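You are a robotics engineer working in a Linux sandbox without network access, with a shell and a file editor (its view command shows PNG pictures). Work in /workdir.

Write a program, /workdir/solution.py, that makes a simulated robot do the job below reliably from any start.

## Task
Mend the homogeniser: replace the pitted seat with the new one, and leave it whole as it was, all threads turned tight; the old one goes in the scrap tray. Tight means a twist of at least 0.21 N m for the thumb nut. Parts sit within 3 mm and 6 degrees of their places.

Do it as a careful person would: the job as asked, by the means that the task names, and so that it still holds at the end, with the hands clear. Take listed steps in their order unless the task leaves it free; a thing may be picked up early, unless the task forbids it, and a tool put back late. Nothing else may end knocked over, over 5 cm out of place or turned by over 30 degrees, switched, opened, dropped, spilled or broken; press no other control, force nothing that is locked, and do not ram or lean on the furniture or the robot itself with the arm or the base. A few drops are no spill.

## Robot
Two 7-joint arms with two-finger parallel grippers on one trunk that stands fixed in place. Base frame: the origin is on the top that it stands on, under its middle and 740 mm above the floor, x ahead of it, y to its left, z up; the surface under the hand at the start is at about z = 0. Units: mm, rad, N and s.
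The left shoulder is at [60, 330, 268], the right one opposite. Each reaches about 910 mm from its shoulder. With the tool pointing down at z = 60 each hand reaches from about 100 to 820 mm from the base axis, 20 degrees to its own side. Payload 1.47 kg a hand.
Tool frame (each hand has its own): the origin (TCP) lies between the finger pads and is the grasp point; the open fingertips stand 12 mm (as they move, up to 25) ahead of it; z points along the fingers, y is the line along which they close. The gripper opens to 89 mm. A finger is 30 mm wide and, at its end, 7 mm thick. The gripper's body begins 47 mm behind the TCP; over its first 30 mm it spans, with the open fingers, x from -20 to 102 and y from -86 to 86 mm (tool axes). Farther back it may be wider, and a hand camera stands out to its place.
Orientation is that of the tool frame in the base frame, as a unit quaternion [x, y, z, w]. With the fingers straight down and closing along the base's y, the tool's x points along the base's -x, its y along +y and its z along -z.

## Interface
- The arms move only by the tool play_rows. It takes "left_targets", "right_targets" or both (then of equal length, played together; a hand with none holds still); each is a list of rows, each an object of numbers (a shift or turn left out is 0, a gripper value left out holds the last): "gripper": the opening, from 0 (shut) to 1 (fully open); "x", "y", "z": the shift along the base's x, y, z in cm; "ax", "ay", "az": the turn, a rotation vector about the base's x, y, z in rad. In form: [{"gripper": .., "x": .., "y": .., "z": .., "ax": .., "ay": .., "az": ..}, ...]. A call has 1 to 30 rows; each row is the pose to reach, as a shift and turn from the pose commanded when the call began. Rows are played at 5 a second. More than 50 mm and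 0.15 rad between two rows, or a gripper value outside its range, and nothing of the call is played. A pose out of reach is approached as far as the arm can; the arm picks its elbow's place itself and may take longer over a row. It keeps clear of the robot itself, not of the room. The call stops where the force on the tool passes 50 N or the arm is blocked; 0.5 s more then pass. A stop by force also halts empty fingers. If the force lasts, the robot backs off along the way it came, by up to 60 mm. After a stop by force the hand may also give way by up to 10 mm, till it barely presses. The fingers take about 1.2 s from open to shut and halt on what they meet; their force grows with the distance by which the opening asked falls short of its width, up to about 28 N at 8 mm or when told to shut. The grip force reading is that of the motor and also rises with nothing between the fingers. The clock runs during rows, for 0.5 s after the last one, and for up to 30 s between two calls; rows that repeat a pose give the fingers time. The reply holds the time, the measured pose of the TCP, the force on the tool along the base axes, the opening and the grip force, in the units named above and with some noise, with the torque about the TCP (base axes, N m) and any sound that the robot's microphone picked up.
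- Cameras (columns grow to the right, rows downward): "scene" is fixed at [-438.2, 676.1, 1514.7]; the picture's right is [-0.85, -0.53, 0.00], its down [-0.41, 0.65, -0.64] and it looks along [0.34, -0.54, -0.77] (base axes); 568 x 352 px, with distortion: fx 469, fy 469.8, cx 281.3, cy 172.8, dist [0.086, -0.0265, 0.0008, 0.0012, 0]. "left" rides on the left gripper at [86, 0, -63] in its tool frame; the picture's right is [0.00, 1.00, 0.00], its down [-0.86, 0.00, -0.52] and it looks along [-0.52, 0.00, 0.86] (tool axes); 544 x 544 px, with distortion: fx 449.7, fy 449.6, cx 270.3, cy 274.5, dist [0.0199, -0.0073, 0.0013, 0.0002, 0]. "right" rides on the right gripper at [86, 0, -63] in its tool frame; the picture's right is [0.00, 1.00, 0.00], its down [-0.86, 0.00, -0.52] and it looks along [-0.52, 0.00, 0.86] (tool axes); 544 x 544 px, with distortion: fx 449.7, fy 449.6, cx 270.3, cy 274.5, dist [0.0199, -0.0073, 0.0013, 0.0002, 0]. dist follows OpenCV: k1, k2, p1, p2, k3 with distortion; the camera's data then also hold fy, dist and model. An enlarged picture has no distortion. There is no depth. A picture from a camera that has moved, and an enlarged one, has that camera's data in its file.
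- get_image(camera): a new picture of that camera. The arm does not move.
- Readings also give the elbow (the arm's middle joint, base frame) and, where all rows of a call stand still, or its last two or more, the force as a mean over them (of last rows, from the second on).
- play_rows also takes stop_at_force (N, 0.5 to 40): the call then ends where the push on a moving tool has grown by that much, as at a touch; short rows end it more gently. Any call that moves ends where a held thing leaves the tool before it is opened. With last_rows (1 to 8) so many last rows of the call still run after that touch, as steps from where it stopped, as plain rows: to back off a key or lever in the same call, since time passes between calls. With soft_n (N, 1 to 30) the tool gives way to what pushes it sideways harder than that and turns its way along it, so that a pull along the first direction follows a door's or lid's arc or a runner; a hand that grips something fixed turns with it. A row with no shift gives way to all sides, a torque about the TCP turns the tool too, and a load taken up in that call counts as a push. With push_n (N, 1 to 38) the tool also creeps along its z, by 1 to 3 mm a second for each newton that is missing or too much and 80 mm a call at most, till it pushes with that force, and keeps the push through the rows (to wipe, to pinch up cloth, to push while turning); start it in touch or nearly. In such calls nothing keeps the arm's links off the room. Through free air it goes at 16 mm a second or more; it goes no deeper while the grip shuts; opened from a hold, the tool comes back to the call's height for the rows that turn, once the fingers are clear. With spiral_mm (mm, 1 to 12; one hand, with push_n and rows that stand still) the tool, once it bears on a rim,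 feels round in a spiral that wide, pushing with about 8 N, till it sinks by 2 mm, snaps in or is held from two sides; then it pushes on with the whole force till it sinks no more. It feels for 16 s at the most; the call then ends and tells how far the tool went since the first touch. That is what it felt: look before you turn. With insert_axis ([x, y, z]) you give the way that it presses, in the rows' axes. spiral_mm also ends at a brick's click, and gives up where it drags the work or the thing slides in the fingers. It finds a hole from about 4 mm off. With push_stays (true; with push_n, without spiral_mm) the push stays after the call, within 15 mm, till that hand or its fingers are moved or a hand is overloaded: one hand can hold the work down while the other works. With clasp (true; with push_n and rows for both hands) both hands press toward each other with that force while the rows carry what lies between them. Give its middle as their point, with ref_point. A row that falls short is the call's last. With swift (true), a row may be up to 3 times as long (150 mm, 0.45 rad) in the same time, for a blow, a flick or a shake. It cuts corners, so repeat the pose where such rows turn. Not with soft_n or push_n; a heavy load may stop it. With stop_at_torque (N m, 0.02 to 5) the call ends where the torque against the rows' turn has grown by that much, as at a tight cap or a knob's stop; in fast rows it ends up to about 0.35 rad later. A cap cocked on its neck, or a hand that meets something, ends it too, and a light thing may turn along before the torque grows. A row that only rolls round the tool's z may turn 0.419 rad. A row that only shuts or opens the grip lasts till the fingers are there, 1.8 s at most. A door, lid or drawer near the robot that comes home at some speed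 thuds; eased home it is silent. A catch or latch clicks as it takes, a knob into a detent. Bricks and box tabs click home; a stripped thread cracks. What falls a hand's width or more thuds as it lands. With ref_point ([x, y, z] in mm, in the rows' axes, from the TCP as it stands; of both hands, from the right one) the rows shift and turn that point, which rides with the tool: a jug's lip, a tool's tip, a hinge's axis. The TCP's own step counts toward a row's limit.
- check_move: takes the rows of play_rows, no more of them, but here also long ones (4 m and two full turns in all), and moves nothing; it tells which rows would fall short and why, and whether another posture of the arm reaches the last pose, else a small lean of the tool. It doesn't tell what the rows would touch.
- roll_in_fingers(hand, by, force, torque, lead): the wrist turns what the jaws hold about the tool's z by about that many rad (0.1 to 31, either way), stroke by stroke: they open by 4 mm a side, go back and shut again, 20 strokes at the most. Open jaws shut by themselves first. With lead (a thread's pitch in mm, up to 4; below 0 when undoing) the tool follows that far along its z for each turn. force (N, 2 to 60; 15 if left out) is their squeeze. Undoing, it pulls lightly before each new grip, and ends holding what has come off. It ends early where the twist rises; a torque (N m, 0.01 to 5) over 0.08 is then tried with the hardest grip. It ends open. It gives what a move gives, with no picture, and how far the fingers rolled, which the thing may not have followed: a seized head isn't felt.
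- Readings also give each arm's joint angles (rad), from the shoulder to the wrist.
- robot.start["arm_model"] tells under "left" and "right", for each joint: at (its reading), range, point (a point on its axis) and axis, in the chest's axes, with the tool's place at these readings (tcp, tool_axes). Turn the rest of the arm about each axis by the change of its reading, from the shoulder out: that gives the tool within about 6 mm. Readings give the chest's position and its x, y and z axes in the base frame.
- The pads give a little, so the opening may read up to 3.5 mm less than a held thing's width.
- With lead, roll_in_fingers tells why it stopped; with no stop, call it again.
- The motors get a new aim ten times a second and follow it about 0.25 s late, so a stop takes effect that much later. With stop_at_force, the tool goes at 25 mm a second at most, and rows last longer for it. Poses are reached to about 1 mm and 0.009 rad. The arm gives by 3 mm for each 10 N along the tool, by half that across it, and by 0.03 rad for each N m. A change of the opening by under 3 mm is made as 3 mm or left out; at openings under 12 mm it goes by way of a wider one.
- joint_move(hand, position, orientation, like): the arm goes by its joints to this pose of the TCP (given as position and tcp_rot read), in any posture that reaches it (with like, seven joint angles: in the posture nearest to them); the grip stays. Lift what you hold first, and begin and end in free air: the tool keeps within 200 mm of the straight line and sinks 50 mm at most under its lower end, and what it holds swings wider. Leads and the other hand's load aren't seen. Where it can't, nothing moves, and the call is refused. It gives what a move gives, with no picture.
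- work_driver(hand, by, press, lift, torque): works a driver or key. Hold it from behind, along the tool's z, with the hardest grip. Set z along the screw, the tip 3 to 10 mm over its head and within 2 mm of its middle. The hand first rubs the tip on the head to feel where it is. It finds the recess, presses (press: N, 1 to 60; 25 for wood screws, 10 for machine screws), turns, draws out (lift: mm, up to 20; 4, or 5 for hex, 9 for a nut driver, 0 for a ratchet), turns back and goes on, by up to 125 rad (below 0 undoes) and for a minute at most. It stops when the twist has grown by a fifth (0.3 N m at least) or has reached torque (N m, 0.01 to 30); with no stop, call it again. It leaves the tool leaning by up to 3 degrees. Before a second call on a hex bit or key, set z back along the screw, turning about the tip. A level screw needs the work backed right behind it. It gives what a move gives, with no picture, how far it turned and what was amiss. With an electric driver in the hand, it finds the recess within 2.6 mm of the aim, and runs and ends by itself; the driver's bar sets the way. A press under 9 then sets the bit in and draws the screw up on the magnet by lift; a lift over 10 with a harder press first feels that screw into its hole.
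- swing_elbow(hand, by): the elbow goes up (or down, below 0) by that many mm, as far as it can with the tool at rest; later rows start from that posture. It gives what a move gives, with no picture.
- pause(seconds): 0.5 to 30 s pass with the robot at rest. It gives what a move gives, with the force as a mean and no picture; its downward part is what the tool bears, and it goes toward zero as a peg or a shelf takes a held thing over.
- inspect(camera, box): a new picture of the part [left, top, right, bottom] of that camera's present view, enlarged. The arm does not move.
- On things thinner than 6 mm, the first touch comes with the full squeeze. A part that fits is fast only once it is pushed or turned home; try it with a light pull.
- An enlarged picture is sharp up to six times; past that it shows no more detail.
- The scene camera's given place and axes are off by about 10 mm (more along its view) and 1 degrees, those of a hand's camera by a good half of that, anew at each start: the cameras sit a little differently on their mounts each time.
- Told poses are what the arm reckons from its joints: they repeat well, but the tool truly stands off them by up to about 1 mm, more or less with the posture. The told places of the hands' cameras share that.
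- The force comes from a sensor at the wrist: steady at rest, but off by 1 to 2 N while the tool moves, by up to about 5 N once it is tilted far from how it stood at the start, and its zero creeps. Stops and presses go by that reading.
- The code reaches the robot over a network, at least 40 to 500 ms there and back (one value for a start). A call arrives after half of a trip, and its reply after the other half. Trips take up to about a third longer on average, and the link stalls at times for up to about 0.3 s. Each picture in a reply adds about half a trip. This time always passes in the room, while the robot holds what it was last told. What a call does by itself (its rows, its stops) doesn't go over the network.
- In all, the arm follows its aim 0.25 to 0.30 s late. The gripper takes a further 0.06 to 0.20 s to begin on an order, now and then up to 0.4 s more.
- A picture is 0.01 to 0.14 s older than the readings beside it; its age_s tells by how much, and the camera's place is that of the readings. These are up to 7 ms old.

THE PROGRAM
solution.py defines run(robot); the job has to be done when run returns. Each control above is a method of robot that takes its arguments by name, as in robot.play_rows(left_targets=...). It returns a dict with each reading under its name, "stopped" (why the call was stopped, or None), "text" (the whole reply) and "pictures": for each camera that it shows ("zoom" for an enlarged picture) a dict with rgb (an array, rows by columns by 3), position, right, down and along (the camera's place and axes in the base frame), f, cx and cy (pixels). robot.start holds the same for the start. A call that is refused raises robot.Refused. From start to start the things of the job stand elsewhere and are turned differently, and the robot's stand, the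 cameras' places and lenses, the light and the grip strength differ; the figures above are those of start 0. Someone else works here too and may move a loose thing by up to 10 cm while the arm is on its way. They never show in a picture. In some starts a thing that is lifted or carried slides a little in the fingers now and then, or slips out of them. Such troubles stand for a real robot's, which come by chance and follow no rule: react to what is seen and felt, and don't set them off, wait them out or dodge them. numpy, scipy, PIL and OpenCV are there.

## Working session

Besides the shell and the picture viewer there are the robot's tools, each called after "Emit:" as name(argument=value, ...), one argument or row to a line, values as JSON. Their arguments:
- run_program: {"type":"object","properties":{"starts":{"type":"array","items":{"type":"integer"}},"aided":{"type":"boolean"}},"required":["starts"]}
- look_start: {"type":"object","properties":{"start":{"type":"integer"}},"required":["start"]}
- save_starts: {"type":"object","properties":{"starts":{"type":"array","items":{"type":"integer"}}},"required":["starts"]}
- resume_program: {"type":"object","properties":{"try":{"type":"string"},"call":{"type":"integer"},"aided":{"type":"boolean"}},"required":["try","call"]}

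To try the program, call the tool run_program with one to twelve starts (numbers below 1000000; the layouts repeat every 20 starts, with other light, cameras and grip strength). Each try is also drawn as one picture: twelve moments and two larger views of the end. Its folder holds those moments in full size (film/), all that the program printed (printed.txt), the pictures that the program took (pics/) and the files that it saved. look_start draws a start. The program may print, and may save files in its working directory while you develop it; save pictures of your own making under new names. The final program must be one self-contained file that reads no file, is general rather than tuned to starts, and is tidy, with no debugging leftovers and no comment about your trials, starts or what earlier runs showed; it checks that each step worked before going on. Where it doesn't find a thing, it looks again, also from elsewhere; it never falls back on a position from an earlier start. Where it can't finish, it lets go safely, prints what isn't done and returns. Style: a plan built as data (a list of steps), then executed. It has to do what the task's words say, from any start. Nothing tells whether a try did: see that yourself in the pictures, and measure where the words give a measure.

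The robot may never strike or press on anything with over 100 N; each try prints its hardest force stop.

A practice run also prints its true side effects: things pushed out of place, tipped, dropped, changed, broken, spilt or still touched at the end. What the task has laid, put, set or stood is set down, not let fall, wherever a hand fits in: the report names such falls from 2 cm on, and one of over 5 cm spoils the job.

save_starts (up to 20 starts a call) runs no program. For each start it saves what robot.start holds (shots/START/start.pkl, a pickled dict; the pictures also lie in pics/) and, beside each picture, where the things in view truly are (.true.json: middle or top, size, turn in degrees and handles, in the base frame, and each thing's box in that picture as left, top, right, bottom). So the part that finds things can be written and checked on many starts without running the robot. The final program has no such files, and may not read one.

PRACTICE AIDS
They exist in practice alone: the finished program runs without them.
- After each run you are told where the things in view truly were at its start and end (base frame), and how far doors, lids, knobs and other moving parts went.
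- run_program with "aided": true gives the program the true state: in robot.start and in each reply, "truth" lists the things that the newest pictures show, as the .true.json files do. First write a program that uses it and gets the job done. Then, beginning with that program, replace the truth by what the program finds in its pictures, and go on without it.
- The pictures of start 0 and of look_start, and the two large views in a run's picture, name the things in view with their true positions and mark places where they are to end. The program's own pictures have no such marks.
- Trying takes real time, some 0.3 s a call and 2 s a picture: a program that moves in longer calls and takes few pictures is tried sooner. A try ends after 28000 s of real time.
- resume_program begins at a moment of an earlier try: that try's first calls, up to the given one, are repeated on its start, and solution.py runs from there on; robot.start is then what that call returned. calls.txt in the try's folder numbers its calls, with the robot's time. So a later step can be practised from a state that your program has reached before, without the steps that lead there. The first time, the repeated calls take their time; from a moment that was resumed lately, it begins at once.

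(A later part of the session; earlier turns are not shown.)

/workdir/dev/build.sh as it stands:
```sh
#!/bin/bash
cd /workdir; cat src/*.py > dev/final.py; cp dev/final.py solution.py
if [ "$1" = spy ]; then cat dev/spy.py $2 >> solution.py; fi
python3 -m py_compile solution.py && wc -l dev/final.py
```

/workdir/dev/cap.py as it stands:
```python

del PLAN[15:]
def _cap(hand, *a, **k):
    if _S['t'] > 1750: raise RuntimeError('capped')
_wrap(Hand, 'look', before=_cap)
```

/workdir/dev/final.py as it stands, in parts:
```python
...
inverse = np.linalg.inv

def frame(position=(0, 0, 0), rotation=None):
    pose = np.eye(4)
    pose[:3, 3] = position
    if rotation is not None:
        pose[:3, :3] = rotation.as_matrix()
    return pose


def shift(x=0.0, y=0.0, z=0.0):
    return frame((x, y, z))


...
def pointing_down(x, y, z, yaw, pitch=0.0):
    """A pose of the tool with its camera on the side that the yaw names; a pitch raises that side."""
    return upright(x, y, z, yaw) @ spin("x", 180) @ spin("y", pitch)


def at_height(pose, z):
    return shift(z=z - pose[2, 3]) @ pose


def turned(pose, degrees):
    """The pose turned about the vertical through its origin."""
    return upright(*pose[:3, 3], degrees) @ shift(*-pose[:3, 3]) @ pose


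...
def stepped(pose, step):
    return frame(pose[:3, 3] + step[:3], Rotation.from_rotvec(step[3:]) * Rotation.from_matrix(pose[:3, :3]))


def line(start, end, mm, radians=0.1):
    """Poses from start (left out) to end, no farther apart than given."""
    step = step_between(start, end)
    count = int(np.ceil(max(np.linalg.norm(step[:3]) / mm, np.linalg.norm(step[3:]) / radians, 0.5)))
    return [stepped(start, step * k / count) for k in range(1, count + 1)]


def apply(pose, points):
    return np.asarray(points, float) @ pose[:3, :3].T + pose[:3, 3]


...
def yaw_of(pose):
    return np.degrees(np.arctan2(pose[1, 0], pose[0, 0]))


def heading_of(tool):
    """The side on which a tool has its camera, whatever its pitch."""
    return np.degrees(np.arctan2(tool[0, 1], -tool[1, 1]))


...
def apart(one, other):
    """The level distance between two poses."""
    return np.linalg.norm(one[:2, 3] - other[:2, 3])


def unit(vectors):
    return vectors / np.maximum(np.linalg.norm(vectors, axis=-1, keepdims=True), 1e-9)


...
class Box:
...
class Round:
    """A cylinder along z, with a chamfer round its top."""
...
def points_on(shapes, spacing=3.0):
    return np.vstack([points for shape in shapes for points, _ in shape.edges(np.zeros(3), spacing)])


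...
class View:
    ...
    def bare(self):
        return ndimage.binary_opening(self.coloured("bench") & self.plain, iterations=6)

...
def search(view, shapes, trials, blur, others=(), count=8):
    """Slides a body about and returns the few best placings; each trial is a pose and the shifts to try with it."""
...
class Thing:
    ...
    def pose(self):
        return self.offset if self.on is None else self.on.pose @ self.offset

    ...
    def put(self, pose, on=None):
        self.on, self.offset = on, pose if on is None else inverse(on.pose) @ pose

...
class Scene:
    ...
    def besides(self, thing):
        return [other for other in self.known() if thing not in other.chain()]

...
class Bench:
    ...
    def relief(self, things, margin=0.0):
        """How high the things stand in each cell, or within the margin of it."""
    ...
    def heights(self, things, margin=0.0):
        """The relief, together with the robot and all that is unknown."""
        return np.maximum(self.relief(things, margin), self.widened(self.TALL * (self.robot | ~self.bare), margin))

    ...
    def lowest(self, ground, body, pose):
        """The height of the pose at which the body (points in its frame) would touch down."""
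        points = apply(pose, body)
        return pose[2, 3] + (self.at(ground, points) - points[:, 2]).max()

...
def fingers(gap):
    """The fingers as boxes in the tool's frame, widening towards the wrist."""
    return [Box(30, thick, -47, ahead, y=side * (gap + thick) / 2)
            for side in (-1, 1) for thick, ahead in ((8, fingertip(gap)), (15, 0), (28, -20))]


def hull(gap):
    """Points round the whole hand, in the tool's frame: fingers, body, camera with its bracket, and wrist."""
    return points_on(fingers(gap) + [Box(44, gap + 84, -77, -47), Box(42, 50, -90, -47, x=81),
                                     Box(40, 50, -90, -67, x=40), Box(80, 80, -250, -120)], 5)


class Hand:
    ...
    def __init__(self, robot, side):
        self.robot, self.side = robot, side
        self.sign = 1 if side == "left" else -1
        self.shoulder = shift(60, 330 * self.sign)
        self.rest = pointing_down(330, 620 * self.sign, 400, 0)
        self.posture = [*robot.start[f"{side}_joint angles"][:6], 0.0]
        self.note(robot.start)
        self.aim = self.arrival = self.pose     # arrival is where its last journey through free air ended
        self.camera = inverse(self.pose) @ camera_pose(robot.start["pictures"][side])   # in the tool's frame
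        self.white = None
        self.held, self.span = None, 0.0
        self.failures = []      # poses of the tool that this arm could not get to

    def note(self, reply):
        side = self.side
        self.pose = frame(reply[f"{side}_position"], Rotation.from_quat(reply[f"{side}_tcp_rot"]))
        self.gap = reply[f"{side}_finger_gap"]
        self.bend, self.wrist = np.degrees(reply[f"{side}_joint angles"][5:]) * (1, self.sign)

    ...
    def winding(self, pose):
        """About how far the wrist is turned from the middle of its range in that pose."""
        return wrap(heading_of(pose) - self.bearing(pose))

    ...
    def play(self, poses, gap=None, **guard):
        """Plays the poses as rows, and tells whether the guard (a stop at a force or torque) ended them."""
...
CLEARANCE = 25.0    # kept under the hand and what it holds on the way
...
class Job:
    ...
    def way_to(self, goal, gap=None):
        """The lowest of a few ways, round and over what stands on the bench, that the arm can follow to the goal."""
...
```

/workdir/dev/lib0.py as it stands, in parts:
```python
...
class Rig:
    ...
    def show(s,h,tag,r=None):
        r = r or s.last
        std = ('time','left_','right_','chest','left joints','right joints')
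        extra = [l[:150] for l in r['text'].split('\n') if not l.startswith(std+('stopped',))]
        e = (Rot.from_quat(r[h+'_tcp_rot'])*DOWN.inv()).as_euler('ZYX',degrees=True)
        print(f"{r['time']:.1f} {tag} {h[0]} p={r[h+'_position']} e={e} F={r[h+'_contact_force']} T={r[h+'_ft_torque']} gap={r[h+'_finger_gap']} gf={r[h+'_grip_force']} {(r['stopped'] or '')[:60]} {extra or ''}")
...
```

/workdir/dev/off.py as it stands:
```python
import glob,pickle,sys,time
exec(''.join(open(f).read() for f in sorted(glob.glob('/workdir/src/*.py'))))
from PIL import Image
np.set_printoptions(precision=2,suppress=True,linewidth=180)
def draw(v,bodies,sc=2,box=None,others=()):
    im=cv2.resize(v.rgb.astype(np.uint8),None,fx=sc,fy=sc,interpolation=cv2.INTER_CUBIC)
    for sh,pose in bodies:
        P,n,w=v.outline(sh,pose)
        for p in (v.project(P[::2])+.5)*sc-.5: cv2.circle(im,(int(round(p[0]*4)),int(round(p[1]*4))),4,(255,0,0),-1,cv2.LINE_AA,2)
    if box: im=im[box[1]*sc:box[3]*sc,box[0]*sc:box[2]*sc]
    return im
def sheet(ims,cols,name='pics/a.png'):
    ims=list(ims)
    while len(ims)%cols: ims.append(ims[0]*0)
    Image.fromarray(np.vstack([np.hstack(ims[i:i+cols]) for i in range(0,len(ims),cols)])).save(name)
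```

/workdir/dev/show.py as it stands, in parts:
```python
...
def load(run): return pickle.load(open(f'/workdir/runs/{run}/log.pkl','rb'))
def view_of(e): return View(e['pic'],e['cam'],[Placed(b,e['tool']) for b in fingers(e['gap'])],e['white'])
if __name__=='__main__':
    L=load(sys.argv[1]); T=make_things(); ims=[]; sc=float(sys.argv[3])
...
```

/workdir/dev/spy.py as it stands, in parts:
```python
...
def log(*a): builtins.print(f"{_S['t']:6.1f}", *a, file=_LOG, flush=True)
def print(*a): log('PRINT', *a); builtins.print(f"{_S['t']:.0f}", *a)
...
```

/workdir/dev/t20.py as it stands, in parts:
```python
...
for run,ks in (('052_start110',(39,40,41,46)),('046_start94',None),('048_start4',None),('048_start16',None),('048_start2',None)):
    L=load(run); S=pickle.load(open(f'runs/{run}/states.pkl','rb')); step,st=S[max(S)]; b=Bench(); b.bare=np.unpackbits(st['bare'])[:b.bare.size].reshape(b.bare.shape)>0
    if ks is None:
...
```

```bash
cd /workdir; awk '/STEP fit new seat/{f=1} /STEP fit guide/{f=0} f' runs/054_start118/log.txt | cut -c1-175 | grep -v " 0.00  " | head -90
```

```text
 583.4 STEP fit new seat cpu 73
 589.6   #280 r play20 [330.1,-620.7,400.2] h0 F[-0.2,-0.2,0.0] Tz0.0 g41.5 J[10,-22,-44,103,-15,93,-33]  
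 593.7   #282 l play15 [308.5,525.0,189.9] h33 F[0.0,0.9,-0.3] Tz0.01 g41.5 J[-9,-32,-27,150,-16,60,9]  
 593.7   look 32
 593.7     see spares tray 0.78 (317.9,527.7,-0.0 y-87.2 t0.0) err [-3.1 -0.3 -0.5] true yaw -87.0 tilt 0 
 593.7     see new seat 0.66 (312.9,527.7,4.0 y-87.2 t0.0) err [-0.1 -0.3 -0. ] true yaw -87.0 tilt 0 
 596.0   #285 l play1 [313.1,526.6,189.8] h33 F[-0.3,0.3,-0.2] Tz0.01 g41.5 J[-9,-31,-27,149,-16,60,8]  
 598.1   #286 l play6 [312.8,526.9,55.8] h33 F[0.0,0.7,-0.2] Tz0.02 g41.5 J[-6,-10,-34,159,-12,29,3]  
 600.5   #287 l play8 [312.5,527.1,35.8] h33 F[-0.3,0.4,-0.3] Tz0.0 g41.5 J[-4,-5,-35,160,-7,24,0]  
 602.1   #288 l play1 [312.5,527.1,35.9] h33 F[-0.4,0.4,-0.3] Tz0.0 g23.5 J[-4,-5,-35,160,-7,24,0]  
 604.2   #289 l play6 [312.6,527.3,62.9] h33 F[-0.1,0.5,-1.1] Tz0.0 g23.5 J[-6,-11,-34,159,-13,31,4]  
 608.2   #291 l play30 [305.9,405.3,74.2] h-22 F[-0.1,0.6,-0.5] Tz0.0 g0.0 J[6,-29,-29,170,-23,38,-23] stopped in row 16 (left hand): the held thing left the tool; the command
 608.2 PRINT fit new seat: the new seat slipped out of the fingers
 608.2 STEP free_hand cpu 74
 610.1   #292 l play1 [305.8,405.1,74.1] h-22 F[-0.1,0.5,-0.3] Tz0.0 g40.1 J[6,-29,-29,170,-23,38,-24]  
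 612.9   #293 l play10 [305.5,405.1,190.8] h-22 F[-0.2,0.3,-0.4] Tz0.0 g40.1 J[6,-46,-21,159,-17,66,-24]  
 612.9    state at call 293
 612.9 STEP fit new seat cpu 74
 615.0   #295 l play3 [306.4,404.7,130.4] h-22 F[-0.2,0.4,0.0] Tz0.0 g42.7 J[6,-39,-24,165,-19,53,-23]  
 615.0   look 33
 615.0     see new seat 0.24 (291.6,432.0,-0.0 y-22.4 t0.0) err [-2.4  5.  -3. ] true yaw -153.0 tilt 90 
 615.0     see new seat 0.61 (297.8,418.8,12.0 y118.5 t90.0) err [-0.2 -0.1  0. ] true yaw -153.0 tilt 90 
 627.3   #298 l play30 [296.1,423.3,129.6] h94 F[-0.1,0.5,-0.2] Tz0.0 g42.7 J[-20,-37,-2,167,-2,51,73]  
 629.4   #299 l play6 [294.0,426.8,130.2] h116 F[-0.1,0.5,-0.6] Tz-0.01 g42.7 J[-25,-38,3,167,2,51,93]  
 629.4   look 34
 629.4     see new seat 0.27 (285.2,441.9,-0.0 y118.5 t0.0) err [-8.8 14.9 -3. ] true yaw -153.0 tilt 90 
 629.4     see new seat 0.61 (290.9,434.6,12.0 y-74.7 t90.0) err [ 0.7 -0.6  0. ] true yaw -153.0 tilt 90 
 629.4     see new seat 0.32 (328.8,302.6,16.2 y-121.7 t41.9) err [  34.  -130.4   10.9] true yaw -153.0 tilt 90 
 648.5   #302 l play30 [296.5,422.4,129.8] h-1 F[0.0,0.2,-0.3] Tz0.01 g48.0 J[1,-26,-19,156,-14,62,-9]  
 652.5   #303 l play16 [298.5,418.9,130.2] h-65 F[0.1,0.1,-0.1] Tz0.01 g48.0 J[12,-32,-17,162,-32,61,-48]  
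 653.6   #304 l swin0 [298.3,418.9,130.1] h-65 F[0.0,0.1,-0.3] Tz0.01 g48.0 J[12,-32,-17,162,-32,61,-48]  ['left hand out of reach, approached as far as the arm can: row 1']
 655.0   #305 l play3 [298.2,418.8,59.0] h-65 F[-0.1,0.2,-0.2] Tz-0.01 g48.0 J[10,-18,-20,166,-38,44,-42]  
 658.2   #306 l play12 [298.3,418.8,30.3] h-65 F[-0.1,0.3,-0.3] Tz0.0 g48.0 J[9,-10,-20,166,-42,36,-39]  
 660.0   #307 l play1 [298.4,418.8,30.4] h-65 F[0.0,0.3,-0.1] Tz0.0 g23.5 J[9,-10,-20,166,-42,36,-39]  
 662.1   #308 l play6 [298.0,419.0,59.9] h-65 F[0.0,0.2,-0.6] Tz-0.01 g23.5 J[10,-18,-20,166,-38,44,-43]  
 669.8   #311 l play30 [243.0,163.2,140.2] h-149 F[-0.2,0.6,-0.7] Tz0.03 g23.5 J[63,-38,-35,161,-4,59,-112]  
 674.2   #312 l play16 [191.7,-78.6,63.6] h-150 F[-0.1,0.4,-1.1] Tz0.04 g23.5 J[92,27,-45,130,74,77,-153] stopped in row 16 (left hand): the force on the tool passed its limit
 674.2 PRINT fit new seat: the left hand could not go on (stopped in row 16 (left hand): the force on the tool passed its limit at 50 N (the readings are from after the stop);
 674.2 STEP free_hand cpu 91
 676.9   #315 l play4 [191.4,-53.4,55.7] h-150 F[-1.6,0.9,3.2] Tz0.16 g23.5 J[90,28,-45,133,74,80,-157]  
 678.5   #316 l swin0 [191.5,-53.4,55.5] h-150 F[-1.2,0.0,1.7] Tz0.08 g23.5 J[57,20,-11,133,65,67,-153]  ['left hand out of reach, approached as far as the arm can: row 1']
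 678.5   look 35
 678.5     see new seat 0.92 (180.4,-59.9,32.1 y-149.9 t15.1) err [ 0.4 -0.1 -1.2] true yaw 131.0 tilt 165 HELD
 680.6   #318 l play3 [191.5,-53.1,55.7] h-150 F[-0.4,0.7,0.4] Tz0.09 g23.5 J[57,20,-11,133,65,67,-153] stopped in row 2 (left hand): the force on the tool changed by as much 
 681.8   #319 l play15 [191.4,-53.0,55.5] h-150 F[-1.1,0.8,0.5] Tz0.14 g23.5 J[57,20,-11,134,65,67,-153] stopped in row 2 (left hand): the force on the tool changed by as much
 681.8 PRINT free hand : something is in the way where the new seat is to stand
 681.8 STEP free_hand cpu 91
 684.3   #322 l play4 [170.8,-32.6,57.7] h-150 F[-0.4,0.8,-0.8] Tz0.09 g23.5 J[57,16,-10,139,65,65,-154]  
 685.5   #323 l swin0 [171.2,-33.0,57.8] h-150 F[-0.5,0.5,-0.8] Tz0.09 g23.5 J[57,16,-10,139,65,66,-154]  ['left hand out of reach, approached as far as the arm can: row 1']
 685.5   look 36
 685.5     see new seat 0.92 (159.9,-39.7,34.7 y-149.8 t14.4) err [-0.   0.2 -0.6] true yaw 131.0 tilt 165 HELD
 687.8   #325 l play3 [171.1,-33.2,38.0] h-150 F[-0.5,0.7,-0.8] Tz0.1 g23.5 J[56,20,-9,138,67,65,-157]  
 690.0   #326 l play8 [171.6,-33.6,26.5] h-150 F[0.4,0.4,0.1] Tz0.06 g23.5 J[56,22,-9,138,68,64,-158] stopped in row 7 (left hand): the force on the tool changed by as much as
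 691.4   #327 l play1 [171.4,-33.6,26.5] h-150 F[-0.1,0.4,-0.2] Tz0.05 g41.5 J[56,22,-8,138,68,64,-159]  
 693.1   #328 l play4 [170.7,-33.2,66.2] h-150 F[-0.4,0.8,-0.4] Tz0.11 g41.5 J[56,15,-9,140,64,66,-153]  
 696.1   #329 l play11 [171.3,-33.4,190.0] h-150 F[-0.4,0.4,-0.2] Tz0.08 g41.5 J[54,-4,-9,140,54,74,-135]  
 696.1    state at call 329
 696.1 STEP fit new seat cpu 92
 703.6   #331 l play30 [160.2,-40.3,146.2] h-42 F[0.0,-0.1,-0.4] Tz0.01 g41.5 J[31,-20,46,148,15,41,23]  
 706.3   #332 l play9 [157.4,-41.6,130.4] h0 F[-0.2,0.2,-0.2] Tz0.0 g41.5 J[20,-14,55,143,15,46,64]  
 706.3   look 37
 706.3     see new seat 0.74 (158.4,-41.3,-0.0 y-150.0 t0.0) err [ 0.4  0.7 -4. ] true yaw 131.0 tilt 165 
 711.9   #335 l play16 [158.2,-40.7,130.4] h-60 F[-0.4,0.3,-0.5] Tz0.01 g41.5 J[30,-12,45,143,11,45,7]  
 713.5   #336 l play4 [158.3,-41.8,52.1] h-60 F[-0.3,0.6,-0.3] Tz0.0 g41.5 J[27,5,47,147,-8,30,21]  
 716.0   #337 l play8 [158.0,-41.8,32.5] h-60 F[-0.2,0.3,-0.5] Tz0.01 g41.5 J[29,10,44,147,-16,27,27]  
 717.6   #338 l play1 [158.1,-41.9,32.7] h-60 F[-0.2,0.4,-0.2] Tz0.01 g23.5 J[29,10,44,147,-16,27,27]  
 719.9   #339 l play7 [158.4,-41.0,62.7] h-60 F[-0.3,0.1,-1.2] Tz0.0 g23.5 J[27,2,48,147,-4,32,18]  
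 725.5   #341 l play22 [295.9,231.6,161.2] h-102 F[0.0,0.4,-1.2] Tz0.0 g23.5 J[20,-41,2,163,1,58,-80]  
 725.5   look 38
 725.5     see block 0.81 (296.7,232.6,0.0 y78.5 t0.0) err [ 0.7 -0.4 -0.5] true yaw -102.0 tilt 0 
 725.5     see new seat 0.85 (296.2,233.8,127.8 y-101.6 t1.0) err [ 0.2  1.7 -1.2] true yaw 89.0 tilt 179 HELD
 727.9   #343 l play1 [296.3,230.7,161.8] h-102 F[-0.1,0.2,-1.1] Tz0.0 g23.5 J[21,-41,2,163,2,58,-81]  
 734.8   #344 l play30 [296.5,230.9,87.5] h-102 F[-0.1,0.3,-0.9] Tz0.0 g23.5 J[21,-30,2,170,2,39,-81]  
 738.0   #345 l play15 [296.7,230.7,62.6] h-102 F[-0.4,0.4,0.2] Tz0.02 g23.5 J[21,-23,1,171,2,32,-81] stopped in row 12 (left hand): the force on the tool changed by as much a
 739.4   #346 l play6 [296.9,230.6,62.6] h-102 F[-0.3,0.5,-0.2] Tz0.0 g23.5 J[21,-23,1,171,2,32,-81] stopped in row 3 (left hand): the force on the tool changed by as much as 
 742.8 SPIRAL
 742.8   #347 l play1 [296.9,232.6,56.7] h-102 F[-0.4,0.5,0.0] Tz0.01 g23.5 J[21,-22,1,171,2,31,-81] stopped in row 1 (left hand): it sank and bears again, or is held from two
 744.2   #348 l play1 [296.9,232.6,56.6] h-102 F[-0.1,0.3,-0.4] Tz0.01 g41.5 J[21,-22,1,171,2,31,-81]  
 745.9   #349 l play4 [296.7,232.2,96.6] h-102 F[-0.2,0.3,-0.6] Tz0.0 g41.5 J[21,-31,1,169,2,42,-81]  
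 747.9   #351 l play4 [296.3,232.5,190.0] h-101 F[0.0,0.1,-0.6] Tz0.01 g41.5 J[21,-43,1,159,1,64,-80]  
 747.9   look 39
 747.9     see block 0.81 (296.6,232.8,0.0 y78.7 t0.0) err [ 0.6 -0.2 -0.5] true yaw -102.0 tilt 0 
 747.9     see new seat 0.71 (296.9,232.7,24.8 y78.7 t0.0) err [-0.1 -0.3  0.8] true yaw 89.0 tilt 180 
 747.9    state at call 352
```

```bash
cd /workdir; awk '/STEP fit new seat/{f=1} /STEP fit guide/{f=0} f' runs/054_start87/log.txt | cut -c1-165 | grep -v " 0.00  " | sed -n 14,95p
```

```text
 620.5 PRINT fit new seat: the new seat slipped out of the fingers
 620.5 STEP free_hand cpu 75
 622.2   #295 l play1 [310.5,-152.0,98.9] h-135 F[0.6,0.7,0.4] Tz0.01 g40.0 J[39,25,26,109,-14,49,-63]  
 624.7   #296 l play8 [309.6,-151.8,189.8] h-135 F[0.8,0.6,0.4] Tz0.01 g40.0 J[37,18,29,103,-10,62,-66]  
 624.7    state at call 296
 624.7 STEP fit new seat cpu 75
 632.1   #298 l play30 [325.3,422.7,351.6] h-35 F[0.5,0.8,0.4] Tz0.0 g40.0 J[-3,-39,-11,129,-6,89,-46]  
 635.0   #299 l play10 [330.1,621.0,399.8] h0 F[0.7,0.7,0.6] Tz0.0 g40.0 J[-14,-16,-27,103,-7,92,-40]  
 641.8   #301 r play26 [310.2,-151.8,130.1] h45 F[-0.7,-0.4,0.7] Tz-0.02 g41.7 J[20,-25,16,157,9,47,-16]  
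 641.8   look 33
 641.8     see new seat 0.70 (272.4,-110.0,-0.0 y-135.5 t0.0) err [-0.6  0.  -0. ] true yaw -79.0 tilt 180 
 641.8     see new seat 0.11 (336.1,-179.8,20.7 y44.2 t0.0) err [ 63.1 -69.8  20.7] true yaw -79.0 tilt 180 
 645.5   #304 r play3 [272.4,-110.0,129.6] h45 F[0.0,0.0,0.8] Tz-0.01 g41.7 J[25,-26,21,158,13,47,-8]  
 645.5   look 34
 645.5     see new seat 0.77 (272.3,-110.4,0.0 y-135.5 t0.0) err [-0.7 -0.4  0. ] true yaw -79.0 tilt 180 
 645.5     see new seat 0.18 (335.6,-179.2,29.7 y44.2 t0.0) err [ 62.6 -69.2  29.7] true yaw -79.0 tilt 180 
 648.3   #307 r play1 [272.7,-110.3,129.5] h45 F[-0.1,0.0,0.8] Tz-0.01 g41.7 J[25,-26,21,158,13,47,-9]  
 650.0   #308 r play4 [272.4,-110.9,51.6] h44 F[-0.2,-0.4,0.2] Tz-0.01 g41.7 J[23,-11,25,162,10,28,-6]  
 652.4   #309 r play8 [272.8,-110.7,32.2] h44 F[-0.3,-0.4,0.8] Tz-0.02 g41.7 J[22,-6,26,163,7,23,-4]  
 654.1   #310 r play1 [272.6,-110.8,32.0] h44 F[-0.4,0.1,0.8] Tz-0.02 g23.6 J[22,-6,26,163,7,23,-4]  
 656.5   #311 r play7 [272.2,-110.6,62.4] h45 F[-0.2,-0.4,0.0] Tz-0.02 g23.6 J[24,-13,24,162,11,30,-7]  
 661.4   #313 r play18 [339.3,-177.3,161.4] h45 F[9.1,5.7,-2.5] Tz0.1 g23.6 J[15,-27,13,154,8,52,-23]  
 661.4   look 35
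 661.4     see block 0.24 (339.9,-186.0,0.0 y38.6 t0.0) err [ 25.9  22.  -12.5] true yaw -142.0 tilt 10 
 661.4     see block 0.55 (315.7,-206.4,10.3 y38.3 t0.8) err [ 0.9  1.9 -2.2] true yaw -142.0 tilt 10 
 671.1   #316 r play4 [312.7,-209.0,158.4] h38 F[-0.1,-0.2,0.3] Tz-0.01 g23.6 J[13,-33,12,158,8,56,-19]  
 671.1   look 36
 671.1     see block 0.66 (324.1,-201.7,0.0 y37.3 t0.0) err [ 0.1  0.3 -0.5] true yaw -142.0 tilt 0 
 671.1     see new seat 0.80 (313.2,-207.9,125.6 y38.1 t6.9) err [-0.6 -0.6 -0.4] true yaw -84.0 tilt 173 HELD
 674.4   #318 r play5 [326.6,-200.4,160.4] h37 F[-0.2,0.0,-0.5] Tz-0.01 g23.6 J[11,-24,15,150,5,61,-15]  
 677.8   #319 r play30 [326.8,-199.8,127.0] h37 F[-0.4,-0.2,0.6] Tz0.0 g0.0 J[11,-20,16,153,4,54,-14] stopped in row 14 (right hand): the held thing left the tool; t
 677.8 PRINT fit new seat: the new seat slipped out of the fingers
 677.8 STEP free_hand cpu 85
 679.5   #320 r play1 [326.7,-199.8,126.9] h37 F[-0.5,-0.1,0.5] Tz-0.01 g40.0 J[11,-20,16,153,4,54,-14]  
 681.6   #321 r play6 [327.0,-200.0,190.2] h37 F[-0.3,-0.7,0.5] Tz-0.02 g40.0 J[12,-26,15,146,5,67,-15]  
 681.6    state at call 321
 681.6 STEP fit new seat cpu 85
 683.3   #323 r play2 [324.4,-201.8,189.9] h37 F[-0.2,0.3,0.8] Tz0.0 g42.8 J[13,-34,12,154,8,60,-18]  
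 683.3   look 37
 683.3     see block 0.80 (323.8,-201.3,0.0 y37.4 t0.0) err [-0.2  0.7 -0.5] true yaw -142.0 tilt 0 
 683.3     see new seat 0.14 (144.5,-224.3,-0.0 y37.4 t0.0) err [-166.5  -13.3  -30. ] true yaw -88.0 tilt 180 
 683.3     see new seat 0.07 (248.2,-279.6,12.0 y19.5 t90.0) err [-71.4 -71.3 -27. ] true yaw -88.0 tilt 180 
 683.3     see new seat 0.52 (310.8,-206.4,33.7 y-43.0 t11.0) err [0.7 3.1 3.5] true yaw -88.0 tilt 180 
 683.3     see new seat 0.33 (323.8,-201.2,15.7 y37.4 t0.0) err [ 12.8   9.8 -14.3] true yaw -88.0 tilt 180 
 696.0   #326 r play3 [311.3,-207.0,182.7] h30 F[-0.5,0.3,0.2] Tz-0.01 g42.8 J[12,-37,14,157,9,60,-12]  
 696.0   look 38
 696.0     see new seat 0.12 (137.7,-206.1,-0.0 y-43.0 t0.0) err [-173.3    4.9  -30. ] true yaw -88.0 tilt 180 
 696.0     see new seat 0.08 (269.9,-263.2,12.0 y-162.5 t90.0) err [-49.7 -54.9 -27. ] true yaw -88.0 tilt 180 
 696.0     see new seat 0.57 (313.6,-207.8,33.7 y-123.5 t7.1) err [1.9 2.4 3.6] true yaw -88.0 tilt 180 
 696.0     see new seat 0.28 (323.8,-201.3,15.3 y37.4 t0.0) err [ 12.8   9.7 -14.7] true yaw -88.0 tilt 180 
 706.8   #329 r play1 [312.6,-208.0,182.4] h30 F[-0.2,0.2,0.6] Tz-0.01 g47.9 J[12,-37,14,156,9,60,-12]  
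 708.5   #330 r play4 [312.4,-208.0,86.1] h30 F[-0.6,-0.1,0.5] Tz0.0 g47.9 J[12,-23,17,165,10,38,-11]  
 711.6   #331 r play11 [312.6,-208.1,58.9] h30 F[-0.2,-0.3,0.3] Tz-0.01 g47.9 J[11,-17,17,167,9,30,-10]  
 713.3   #332 r play1 [312.7,-208.1,59.1] h30 F[-0.1,-0.3,0.5] Tz-0.01 g23.6 J[11,-17,17,167,9,30,-10]  
 718.2   #333 r play20 [312.7,-208.4,155.8] h30 F[-0.2,-0.1,-0.1] Tz-0.01 g23.6 J[12,-35,14,160,9,54,-11]  
 723.6   #336 r play18 [241.4,22.8,56.0] h60 F[-0.5,0.0,-0.5] Tz0.0 g23.6 J[29,10,33,138,-8,41,9]  
 723.6   look 39
 723.6     see new seat 0.76 (236.9,14.8,25.8 y59.9 t8.3) err [-0.5 -3.  -1.3] true yaw -59.0 tilt 173 HELD
 726.1   #338 r play3 [241.0,22.2,37.9] h60 F[-0.4,0.1,0.0] Tz0.0 g23.6 J[30,13,32,138,-11,38,11]  
 728.0   #339 r play8 [241.1,22.0,30.0] h60 F[-0.4,0.2,0.7] Tz0.0 g23.6 J[30,14,32,138,-13,36,12] stopped in row 5 (right hand): the force on the tool changed by as 
 729.5   #340 r play1 [241.1,21.9,29.9] h60 F[-0.5,0.1,0.4] Tz0.0 g41.7 J[30,14,32,138,-13,36,12]  
 731.2   #341 r play4 [240.6,22.0,69.6] h60 F[-0.3,0.1,0.7] Tz-0.01 g41.7 J[29,7,34,138,-6,43,8]  
 733.6   #343 r play4 [240.2,19.7,130.2] h60 F[-0.3,-0.8,0.9] Tz-0.01 g41.7 J[28,-8,34,141,6,45,-1]  
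 733.6   look 40
 733.6     see new seat 0.75 (237.9,17.5,-0.0 y60.0 t0.0) err [-0.1 -0.5 -0. ] true yaw -60.0 tilt 180 
 736.3   #346 r play1 [237.7,17.8,130.2] h60 F[0.0,-0.3,0.2] Tz-0.01 g41.7 J[29,-8,34,142,6,45,-2]  
 738.0   #347 r play4 [238.0,17.9,51.6] h60 F[-0.8,-0.2,0.2] Tz0.0 g41.7 J[28,6,34,145,-7,30,8]  
 740.5   #348 r play8 [238.3,17.7,32.1] h60 F[-0.7,0.0,0.6] Tz-0.01 g41.7 J[29,10,33,145,-12,27,12]  
 742.2   #349 r play1 [238.3,17.8,32.2] h60 F[-0.7,0.0,0.9] Tz-0.01 g23.6 J[29,10,33,145,-12,27,12]  
 744.5   #350 r play7 [238.1,18.4,62.9] h60 F[-0.3,0.2,-0.1] Tz-0.01 g23.6 J[28,3,35,145,-5,32,6]  
 749.1   #352 r play17 [324.4,-200.5,160.5] h37 F[-0.1,0.1,-0.1] Tz0.0 g23.6 J[14,-32,12,157,7,54,-17]  
 749.1   look 41
 749.1     see block 0.73 (324.4,-201.6,0.0 y37.5 t0.0) err [ 0.4  0.4 -0.5] true yaw -142.0 tilt 0 
 749.1     see new seat 0.83 (323.4,-201.2,127.7 y37.3 t0.7) err [-0.6 -0.2 -0.3] true yaw -83.0 tilt 179 HELD
 751.7   #354 r play1 [325.2,-200.9,161.2] h37 F[-0.5,0.1,-0.3] Tz-0.01 g23.6 J[14,-32,12,157,7,54,-17]  
 758.6   #355 r play30 [325.3,-200.8,85.4] h37 F[-0.3,0.1,0.1] Tz-0.01 g23.6 J[14,-20,13,163,7,36,-16]  
 761.8   #356 r play15 [326.0,-200.6,62.4] h37 F[-0.7,-0.3,0.8] Tz-0.01 g23.6 J[14,-15,14,164,6,30,-16] stopped in row 12 (right hand): the force on the tool changed
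 763.3   #357 r play6 [326.2,-200.5,62.4] h37 F[-0.5,-0.4,1.6] Tz-0.01 g23.6 J[14,-15,14,164,6,30,-16] stopped in row 3 (right hand): the force on the tool changed b
 767.7 SPIRAL
 767.7   #358 r play1 [324.0,-201.8,56.6] h37 F[-0.2,0.1,1.5] Tz-0.01 g23.6 J[13,-14,14,164,6,29,-15] stopped in row 1 (right hand): it sank and bears again, or is h
 769.2   #359 r play1 [324.0,-201.8,56.6] h37 F[-0.4,0.1,0.9] Tz-0.01 g41.7 J[13,-14,14,164,6,29,-15]  
 770.9   #360 r play4 [324.0,-201.9,96.6] h37 F[-0.6,0.0,0.1] Tz-0.02 g41.7 J[14,-22,13,162,7,39,-16]  
```

```bash
cd /workdir; python3 dev/show.py 054_start118 3 0.8 35r 36r 37r; cp pics/a.png /tmp/b.png; python3 - <<'E'
exec(open('/workdir/dev/show.py').read().split("if __name__")[0])
L=load('054_start118')
for k in (34,35,37): 
    print(k,{n:(o,p[:3,3].round(0).tolist(),round(yaw_of(p))) for n,(o,p) in L[k]['belief'].items()}); print({n:[t['centre'] for t in v] for n,v in L[k]['truth'].items()}); print(L[k]['tool'].round(2))
E
grep -n "#312" runs/054_start118/log.txt; ls runs/054_start118/film
```

```text
34 {'block': (None, [296.0, 232.0, 0.0], 79), 'guide': (None, [281.0, -22.0, -0.0], 79), 'plunger': ('guide', [281.0, -22.0, 9.0], 79), 'spring': ('plunger', [281.0, -22.0, 37.0], 79), 'yoke': (None, [200.0, 79.0, 0.0], 78), 'first nut': (None, [301.0, 79.0, -0.0], -60), 'second nut': (None, [341.0, 380.0, -0.0], 0), 'pitted seat': ('scrap tray', [324.0, -276.0, 4.0], 24), 'new seat': (None, [298.0, 419.0, 12.0], 118), 'scrap tray': (None, [323.0, -277.0, -0.0], -96), 'spares tray': (None, [318.0, 528.0, -0.0], -87)}
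339: 674.2   #312 l play16 [191.7,-78.6,63.6] h-150 F[-0.1,0.4,-1.1] Tz0.04 g23.5 J[92,27,-45,130,74,77,-153] stopped in row 16 (left hand): the force on the tool passed its limit at 50 N (the reading 
00_0s.png
01_43s.png
02_90s.png
03_134s.png
04_172s.png
05_242s.png
06_300s.png
07_418s.png
08_522s.png
09_720s.png
10_859s.png
11_962s.pngTraceback (most recent call last):
  File "<stdin>", line 4, in <module>
KeyError: 'centre'
```

View /tmp/b.png

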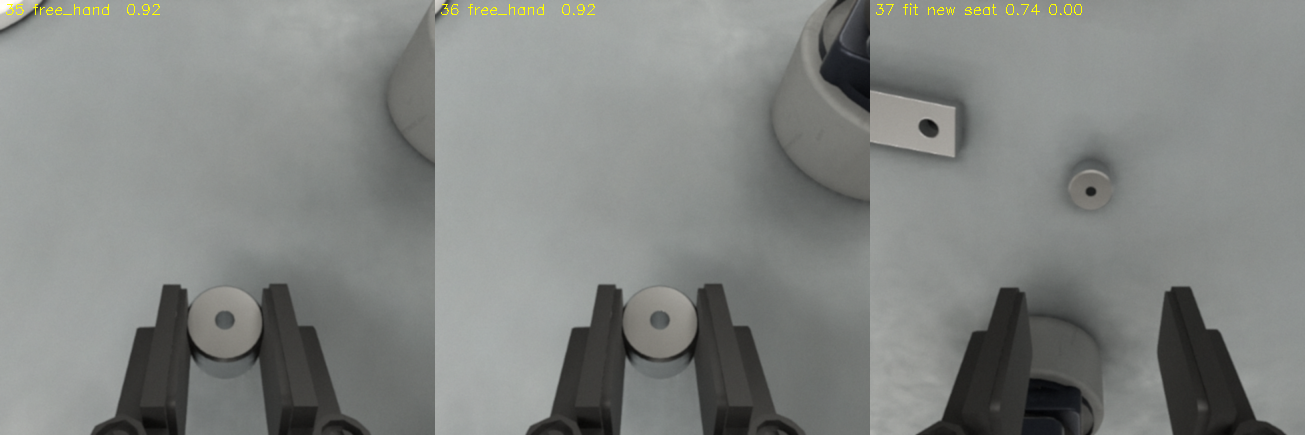

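View /workdir/runs/054_start118/film.png

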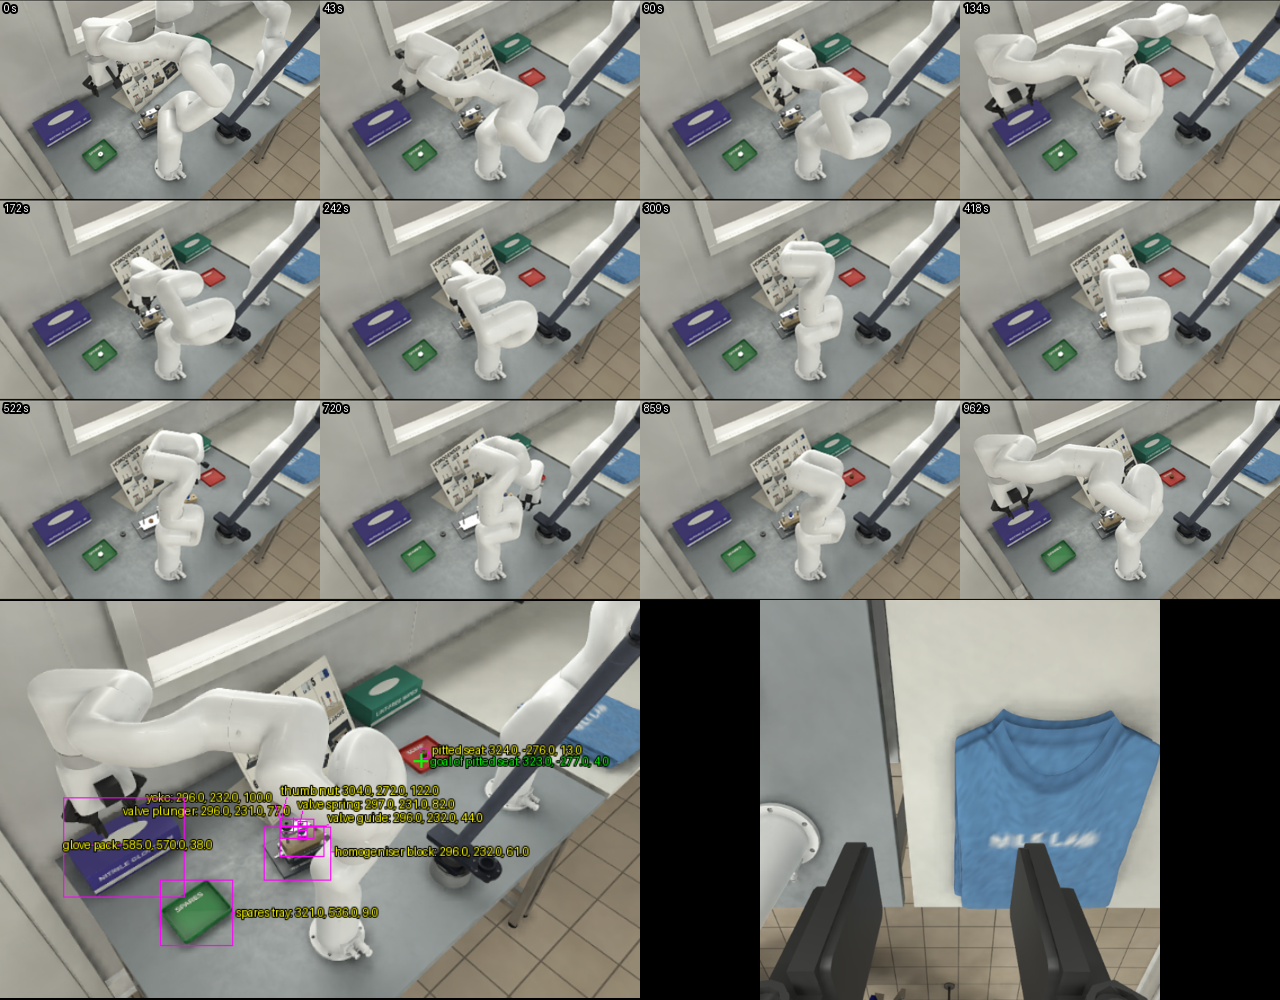

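```bash
cd /workdir; cat > dev/t21.py <<'E'
exec(open('/workdir/dev/show.py').read().split("if __name__")[0])
class Fake:
    Refused=Exception
    def __init__(s):
        s.start=dict(pictures={h: dict(position=[0,0,0],right=[1,0,0],down=[0,1,0],along=[0,0,1]) for h in ('left','right')})
        for h in ('left','right'):
            for k,v in (('position',[0,0,0]),('tcp_rot',[0,0,0,1]),('finger_gap',0),('joint angles',[0]*7)): s.start[f'{h}_{k}']=v
    def check_move(s,**k): return dict(text='ok')
def job_at(run,look,call):
    L=load(run); step,st=pickle.load(open(f'runs/{run}/states.pkl','rb'))[call]; job=Job(Fake()); e=L[look]
    job.bench.bare=np.unpackbits(st['bare'])[:job.bench.bare.size].reshape(job.bench.bare.shape)>0
    job.hand=next(h for h in job.hands if h.side==e['hand']); h=job.hand; h.pose=h.aim=e['tool']; h.gap=e['gap']
    for n,(o,p) in e['belief'].items():
        t=job.things[n]; t.put(p,h if o=='HAND' else None if o is None else job.things[o])
        if o=='HAND': h.held=t
    return job,e
def closest(job,poses):
    h=job.hand; body=np.vstack([hull(h.gap),apply(h.held.offset,h.held.points)]); g=job.bench.relief(job.scene.besides(h.held),0); worst=[]
    fine=[p for a,b in zip([h.aim]+poses,poses) for p in line(a,b,2,0.02)]
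    return min(p[2,3]-job.bench.lowest(g,body,p) for p in fine)
if __name__=='__main__':
    job,e=job_at('054_start87',35,296); h=job.hand; goal=e['tool']; goal=pointing_down(336.2,-179,160.5,44.5)
    h.pose=h.aim=pointing_down(272.2,-110.6,62.4,44.5); h.wrist=-7*-1
    t=time.time(); w=job.way_to(goal); print(len(w),time.time()-t,'least gap',closest(job,w)); print(np.array([[*p[:3,3],heading_of(p)] for p in w]).round().T)
    job,e=job_at('054_start118',35,293); h=job.hand; g=job.bench.relief(job.scene.besides(h.held),0)
    for p in (e['tool'],shift(0.2,-25.2,8)@e['tool']): print(apply(inverse(p),[281,-22,79]),p[2,3]-job.bench.lowest(g,hull(24),p))
    print(len(hull(24)))
E
python3 dev/t21.py
```

```text
Traceback (most recent call last):
ValueError: not enough values to unpack (expected 2, got 0)

During handling of the above exception, another exception occurred:

Traceback (most recent call last):
  File "/workdir/dev/t21.py", line 22, in <module>
    job,e=job_at('054_start87',35,296); h=job.hand; goal=e['tool']; goal=pointing_down(336.2,-179,160.5,44.5)
          ~~~~~~^^^^^^^^^^^^^^^^^^^^^^
  File "/workdir/dev/t21.py", line 14, in job_at
    t=job.things[n]; t.put(p,h if o=='HAND' else None if o is None else job.things[o])
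                     ~~~~~^^^^^^^^^^^^^^^^^^^^^^^^^^^^^^^^^^^^^^^^^^^^^^^^^^^^^^^^^^^^
  File "<string>", line 531, in put
numpy.linalg.LinAlgError: 0-dimensional array given. Array must be at least two-dimensional
```

```bash
cd /workdir; sed -i "s/t.put(p,h if o=='HAND' else None if o is None else job.things\[o\])/t.put(p,h if o=='HAND' else None)/" dev/t21.py; python3 dev/t21.py
```

```text
18 0.025693655014038086 least gap -29.401451522173772
[[ 272.  272.  291.  311.  330.  349.  367.  384.  402.  415.  406.  397.  388.  377.  367.  357.  347.  336.]
 [-111. -111.  -99.  -87.  -76.  -64.  -56.  -48.  -40.  -54.  -71.  -88. -105. -120. -135. -149. -164. -179.]
 [  81.   99.   99.   99.   99.   99.   99.   99.   99.   99.   99.   99.   99.  111.  124.  136.  148.  160.]
 [  44.   44.   44.   44.   44.   44.   44.   44.   44.   44.   44.   44.   44.   44.   44.   44.   44.   44.]]
[-35.02 -17.73 -89.48] 29.271142451980186
[-48.72   4.21 -95.01] 37.27114245198018
504
```

```bash
cd /workdir; python3 - <<'E'
import sys; sys.path.insert(0,'/workdir/dev'); from ed import sub
sub('6','''        share = np.linspace(0, 1, 2 + int(max(np.linalg.norm(step[:2]) / 20, abs(turn) / 8)))
        aside = np.cross(unit(step[:3] * (1, 1, 0)), (0, 0, 1)) * np.sin(np.pi * share)[:, None]
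        ways = []
        for bend, turning in itertools.product((0, -70, 70, -150, 150), (share, share * 2, share * 2 - 1)):
            way = [shift(*bend * side) @ turned(stepped(start, step * part), turn * np.clip(done, 0, 1))
                   for part, side, done in zip(share, aside, turning)]
            levels = np.array([self.bench.lowest(ground, body, pose) + CLEARANCE for pose in way])
            if not held:
                levels = np.maximum(levels, [pose[2, 3] for pose in way])
            levels = ndimage.grey_closing(ndimage.maximum_filter1d(levels, 3), 9, mode="nearest")
''','''        aside, ways = np.cross(unit(step[:3] * (1, 1, 0)), (0, 0, 1)), []
        for bend, (pace, delay) in itertools.product((0, -70, 70, -150, 150), ((1, 0), (2, 0), (2, 1))):
            legs = 1 + int(max(np.linalg.norm((*step[:2], np.pi * bend)) / 20, abs(turn) / 8))
            way = [shift(*aside * bend * np.sin(np.pi * share))
                   @ turned(stepped(start, step * share), turn * np.clip(pace * share - delay, 0, 1))
                   for share in np.linspace(0, 1, 3 * legs + 1)]    # each leg is checked at two places between its ends
            levels = np.array([self.bench.lowest(ground, body, pose) + CLEARANCE for pose in way])
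            if not held:
                levels = np.maximum(levels, [pose[2, 3] for pose in way])
            way, levels = way[::3], ndimage.grey_closing(ndimage.maximum_filter1d(levels, 7)[::3], 9, mode="nearest")
''')
sub('5','''    return points_on(fingers(gap) + [Box(44, gap + 84, -77, -47), Box(42, 50, -90, -47, x=81),
                                     Box(40, 50, -90, -67, x=40), Box(80, 80, -250, -120)], 5)
''','''    body = [Box(44, gap + 84, -77, -47), Box(42, 50, -90, -47, x=81), Box(40, 50, -90, -67, x=40)]
    return np.vstack([points_on(fingers(gap) + body, 5),
                      points_on([Round(48, z - 20, z) for z in range(-80, -240, -40)], 12)])
''')
E
python3 dev/t21.py; awk 'length>120' src/*.py
```

```text
30 0.09634542465209961 least gap 23.25178402133227
[[ 272.  288.  305.  320.  335.  349.  363.  375.  385.  394.  402.  408.  412.  415.  416.  415.  412.  408.  403.  396.  394.  392.  390.  388.  379.  369.  358.  347.  336.
   336.]
 [-111. -100.  -91.  -81.  -72.  -64.  -57.  -51.  -46.  -42.  -40.  -40.  -41.  -44.  -48.  -54.  -62.  -71.  -81.  -92.  -96.  -99. -102. -105. -119. -133. -148. -163. -179.
  -179.]
 [  74.   74.   74.   66.   66.   66.   66.   66.   58.   58.   58.   58.   58.   58.   58.   58.   58.   66.   66.   79.  102.  124.  147.  170.  178.  178.  178.  178.  178.
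   160.]
 [  44.   44.   44.   44.   44.   44.   44.   44.   44.   44.   44.   44.   44.   44.   44.   44.   44.   44.   44.   44.   44.   44.   44.   44.   44.   44.   44.   44.   44.
    44.]]
[-35.02 -17.73 -89.48] -13.234290626575898
[-48.72   4.21 -95.01] 3.876473406177979
588
```

```bash
cd /workdir; python3 - <<'E'
import sys; sys.path.insert(0,'/workdir/dev'); from ed import sub
sub('6','''        aside, ways = np.cross(unit(step[:3] * (1, 1, 0)), (0, 0, 1)), []
''','''        distance, aside, ways = apart(start, goal), np.cross(unit(step[:3] * (1, 1, 0)), (0, 0, 1)), []
''')
sub('6','np.linalg.norm((*step[:2], np.pi * bend)) / 20','np.hypot(distance, np.pi * bend) / 20')
sub('6','levels.max() / 2 + abs(bend) / 5 + 50','levels.max() / 2 + bend ** 2 / (distance + 100) + 50')
E
python3 dev/t21.py; awk 'length>120' src/*.py; sed -n '/def way_to/,/return None/p' src/6_job.py
cat > dev/t22.py <<'E'
exec(open('/workdir/dev/t21.py').read().split("if __name__=='__main__':\n    job")[0])
rng=np.random.default_rng(0); gaps=[]; T=[]
for run,look,call in (('054_start87',35,296),('054_start118',35,293)):
    job,e=job_at(run,look,call); h=job.hand; b=job.block.pose; pitch=np.degrees(np.arccos(-e['tool'][2,2]))
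    g=job.bench.heights(job.scene.besides(h.held),12); body=np.vstack([hull(h.gap),apply(h.held.offset,h.held.points)])
    for _ in range(80):
        ends=[]
        while len(ends)<2:
            p=pointing_down(*b[:2,3]+rng.uniform(-170,170,2),100,rng.uniform(-180,180),pitch); z=job.bench.lowest(g,body,p)+rng.uniform(5,40)
            if z<200: ends.append(at_height(p,z))
        h.pose=h.aim=ends[0]; h.wrist=h.winding(h.aim); t=time.time(); w=job.way_to(ends[1]); T.append(time.time()-t); gaps.append(closest(job,w))
print(np.sort(gaps)[:8],np.mean(T),max(T))
E
python3 dev/t22.py
```

```text
16 0.09525847434997559 least gap 23.148208744396
[[ 272.  272.  291.  308.  324.  338.  348.  355.  357.  359.  359.  356.  351.  344.  336.  336.]
 [-111. -111. -104.  -98.  -94.  -92.  -93.  -97. -101. -104. -115. -128. -144. -161. -179. -179.]
 [  81.   99.   99.   99.   99.   99.  119.  126.  148.  170.  178.  178.  178.  178.  178.  160.]
 [  44.   44.   44.   44.   44.   44.   44.   44.   44.   44.   44.   44.   44.   44.   44.   44.]]
[-35.02 -17.73 -89.48] -13.234290626575898
[-48.72   4.21 -95.01] 3.876473406177979
588
    def way_to(self, goal, gap=None):
        """The lowest of a few ways, round and over what stands on the bench, that the arm can follow to the goal."""
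        hand, held = self.hand, self.hand.held
        start, turn, body = hand.aim, hand.turn_to(goal), hull(max(hand.gap, gap or 0))
        if held:
            load = [apply(inverse(hand.pose) @ thing.pose, thing.points[::3]) for thing in self.scene.load(held)]
            body = np.vstack([body, *load])
        ground = self.bench.heights(self.scene.besides(held), margin=12)
        step = step_between(start, turned(goal, -turn))
        distance, aside, ways = apart(start, goal), np.cross(unit(step[:3] * (1, 1, 0)), (0, 0, 1)), []
        for bend, (pace, delay) in itertools.product((0, -70, 70, -150, 150), ((1, 0), (2, 0), (2, 1))):
            legs = 1 + int(max(np.hypot(distance, np.pi * bend) / 20, abs(turn) / 8))
            way = [shift(*aside * bend * np.sin(np.pi * share))
                   @ turned(stepped(start, step * share), turn * np.clip(pace * share - delay, 0, 1))
                   for share in np.linspace(0, 1, 3 * legs + 1)]    # each leg is checked at two places between its ends
            levels = np.array([self.bench.lowest(ground, body, pose) + CLEARANCE for pose in way])
            if not held:
                levels = np.maximum(levels, [pose[2, 3] for pose in way])
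            way, levels = way[::3], ndimage.grey_closing(ndimage.maximum_filter1d(levels, 7)[::3], 9, mode="nearest")
            cost = levels.mean() + levels.max() / 2 + bend ** 2 / (distance + 100) + 50 * max(map(hand.stretch, way))
            ways.append((cost, [at_height(pose, z) for pose, z in zip(way, levels)]))
        for _, way in sorted(ways, key=lambda item: item[0]):
            way[0] = at_height(way[0], max(way[0][2, 3], start[2, 3]))
            way[-1] = at_height(way[-1], max(way[-1][2, 3], goal[2, 3]))
            poses = [pose for one, other in zip([start, *way], [*way, goal]) if np.abs(one - other).max() > 1e-6
                     for pose in line(one, other, 25 if held else 45)] or [goal]
            if hand.can_play(poses):
                return poses
        return None
[5.8  7.15 7.58 7.58 7.58 7.61 7.66 7.96] 0.1296152651309967 0.24451494216918945
```

```bash
cd /workdir; python3 - <<'E'
exec(open('/workdir/dev/show.py').read().split("if __name__")[0])
L=load('054_start118'); last=None
for k,e in enumerate(L):
    t=e['truth'].get('spares tray'); c=t and (t[0].get('centre'),t[0].get('yaw'))
    if c!=last: print(k,e['t'],e['tag'],c); last=c
E
dev/build.sh spy dev/cap.py
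```

```text
0 22.7 survey  ([321.0, 528.0, 9.0], -87.0)
33 615.0 fit new seat ([321.0, 536.0, 9.0], -90.0)
1565 dev/final.py
```

```bash
cd /workdir; cat > dev/forces.py <<'E'
import sys,re,glob
for f in sorted(glob.glob(f'/workdir/runs/{sys.argv[1]}_*/log.txt')):
    step=''
    for l in open(f):
        if ' STEP ' in l: step=l.split('STEP')[1].split('cpu')[0].strip()
        m=re.search(r'F\[([^\]]*)\]',l)
        if m and step.split()[0] not in ('tighten',):
            F=[float(x) for x in m.group(1).split(',')]; n=int((re.search(r'play(\d+)',l) or [0,0])[1])
            if max(map(abs,F))>(4.5 if n>1 else 12) and not (step.startswith(('unscrew','run_down')) and max(map(abs,F))<12): print(f.split('/')[3],step,'|',l.strip()[:130])
E
python3 dev/forces.py 054
```

```text
054_start87 fit new seat | 661.4   #313 r play18 [339.3,-177.3,161.4] h45 F[9.1,5.7,-2.5] Tz0.1 g23.6 J[15,-27,13,154,8,52,-23]
```

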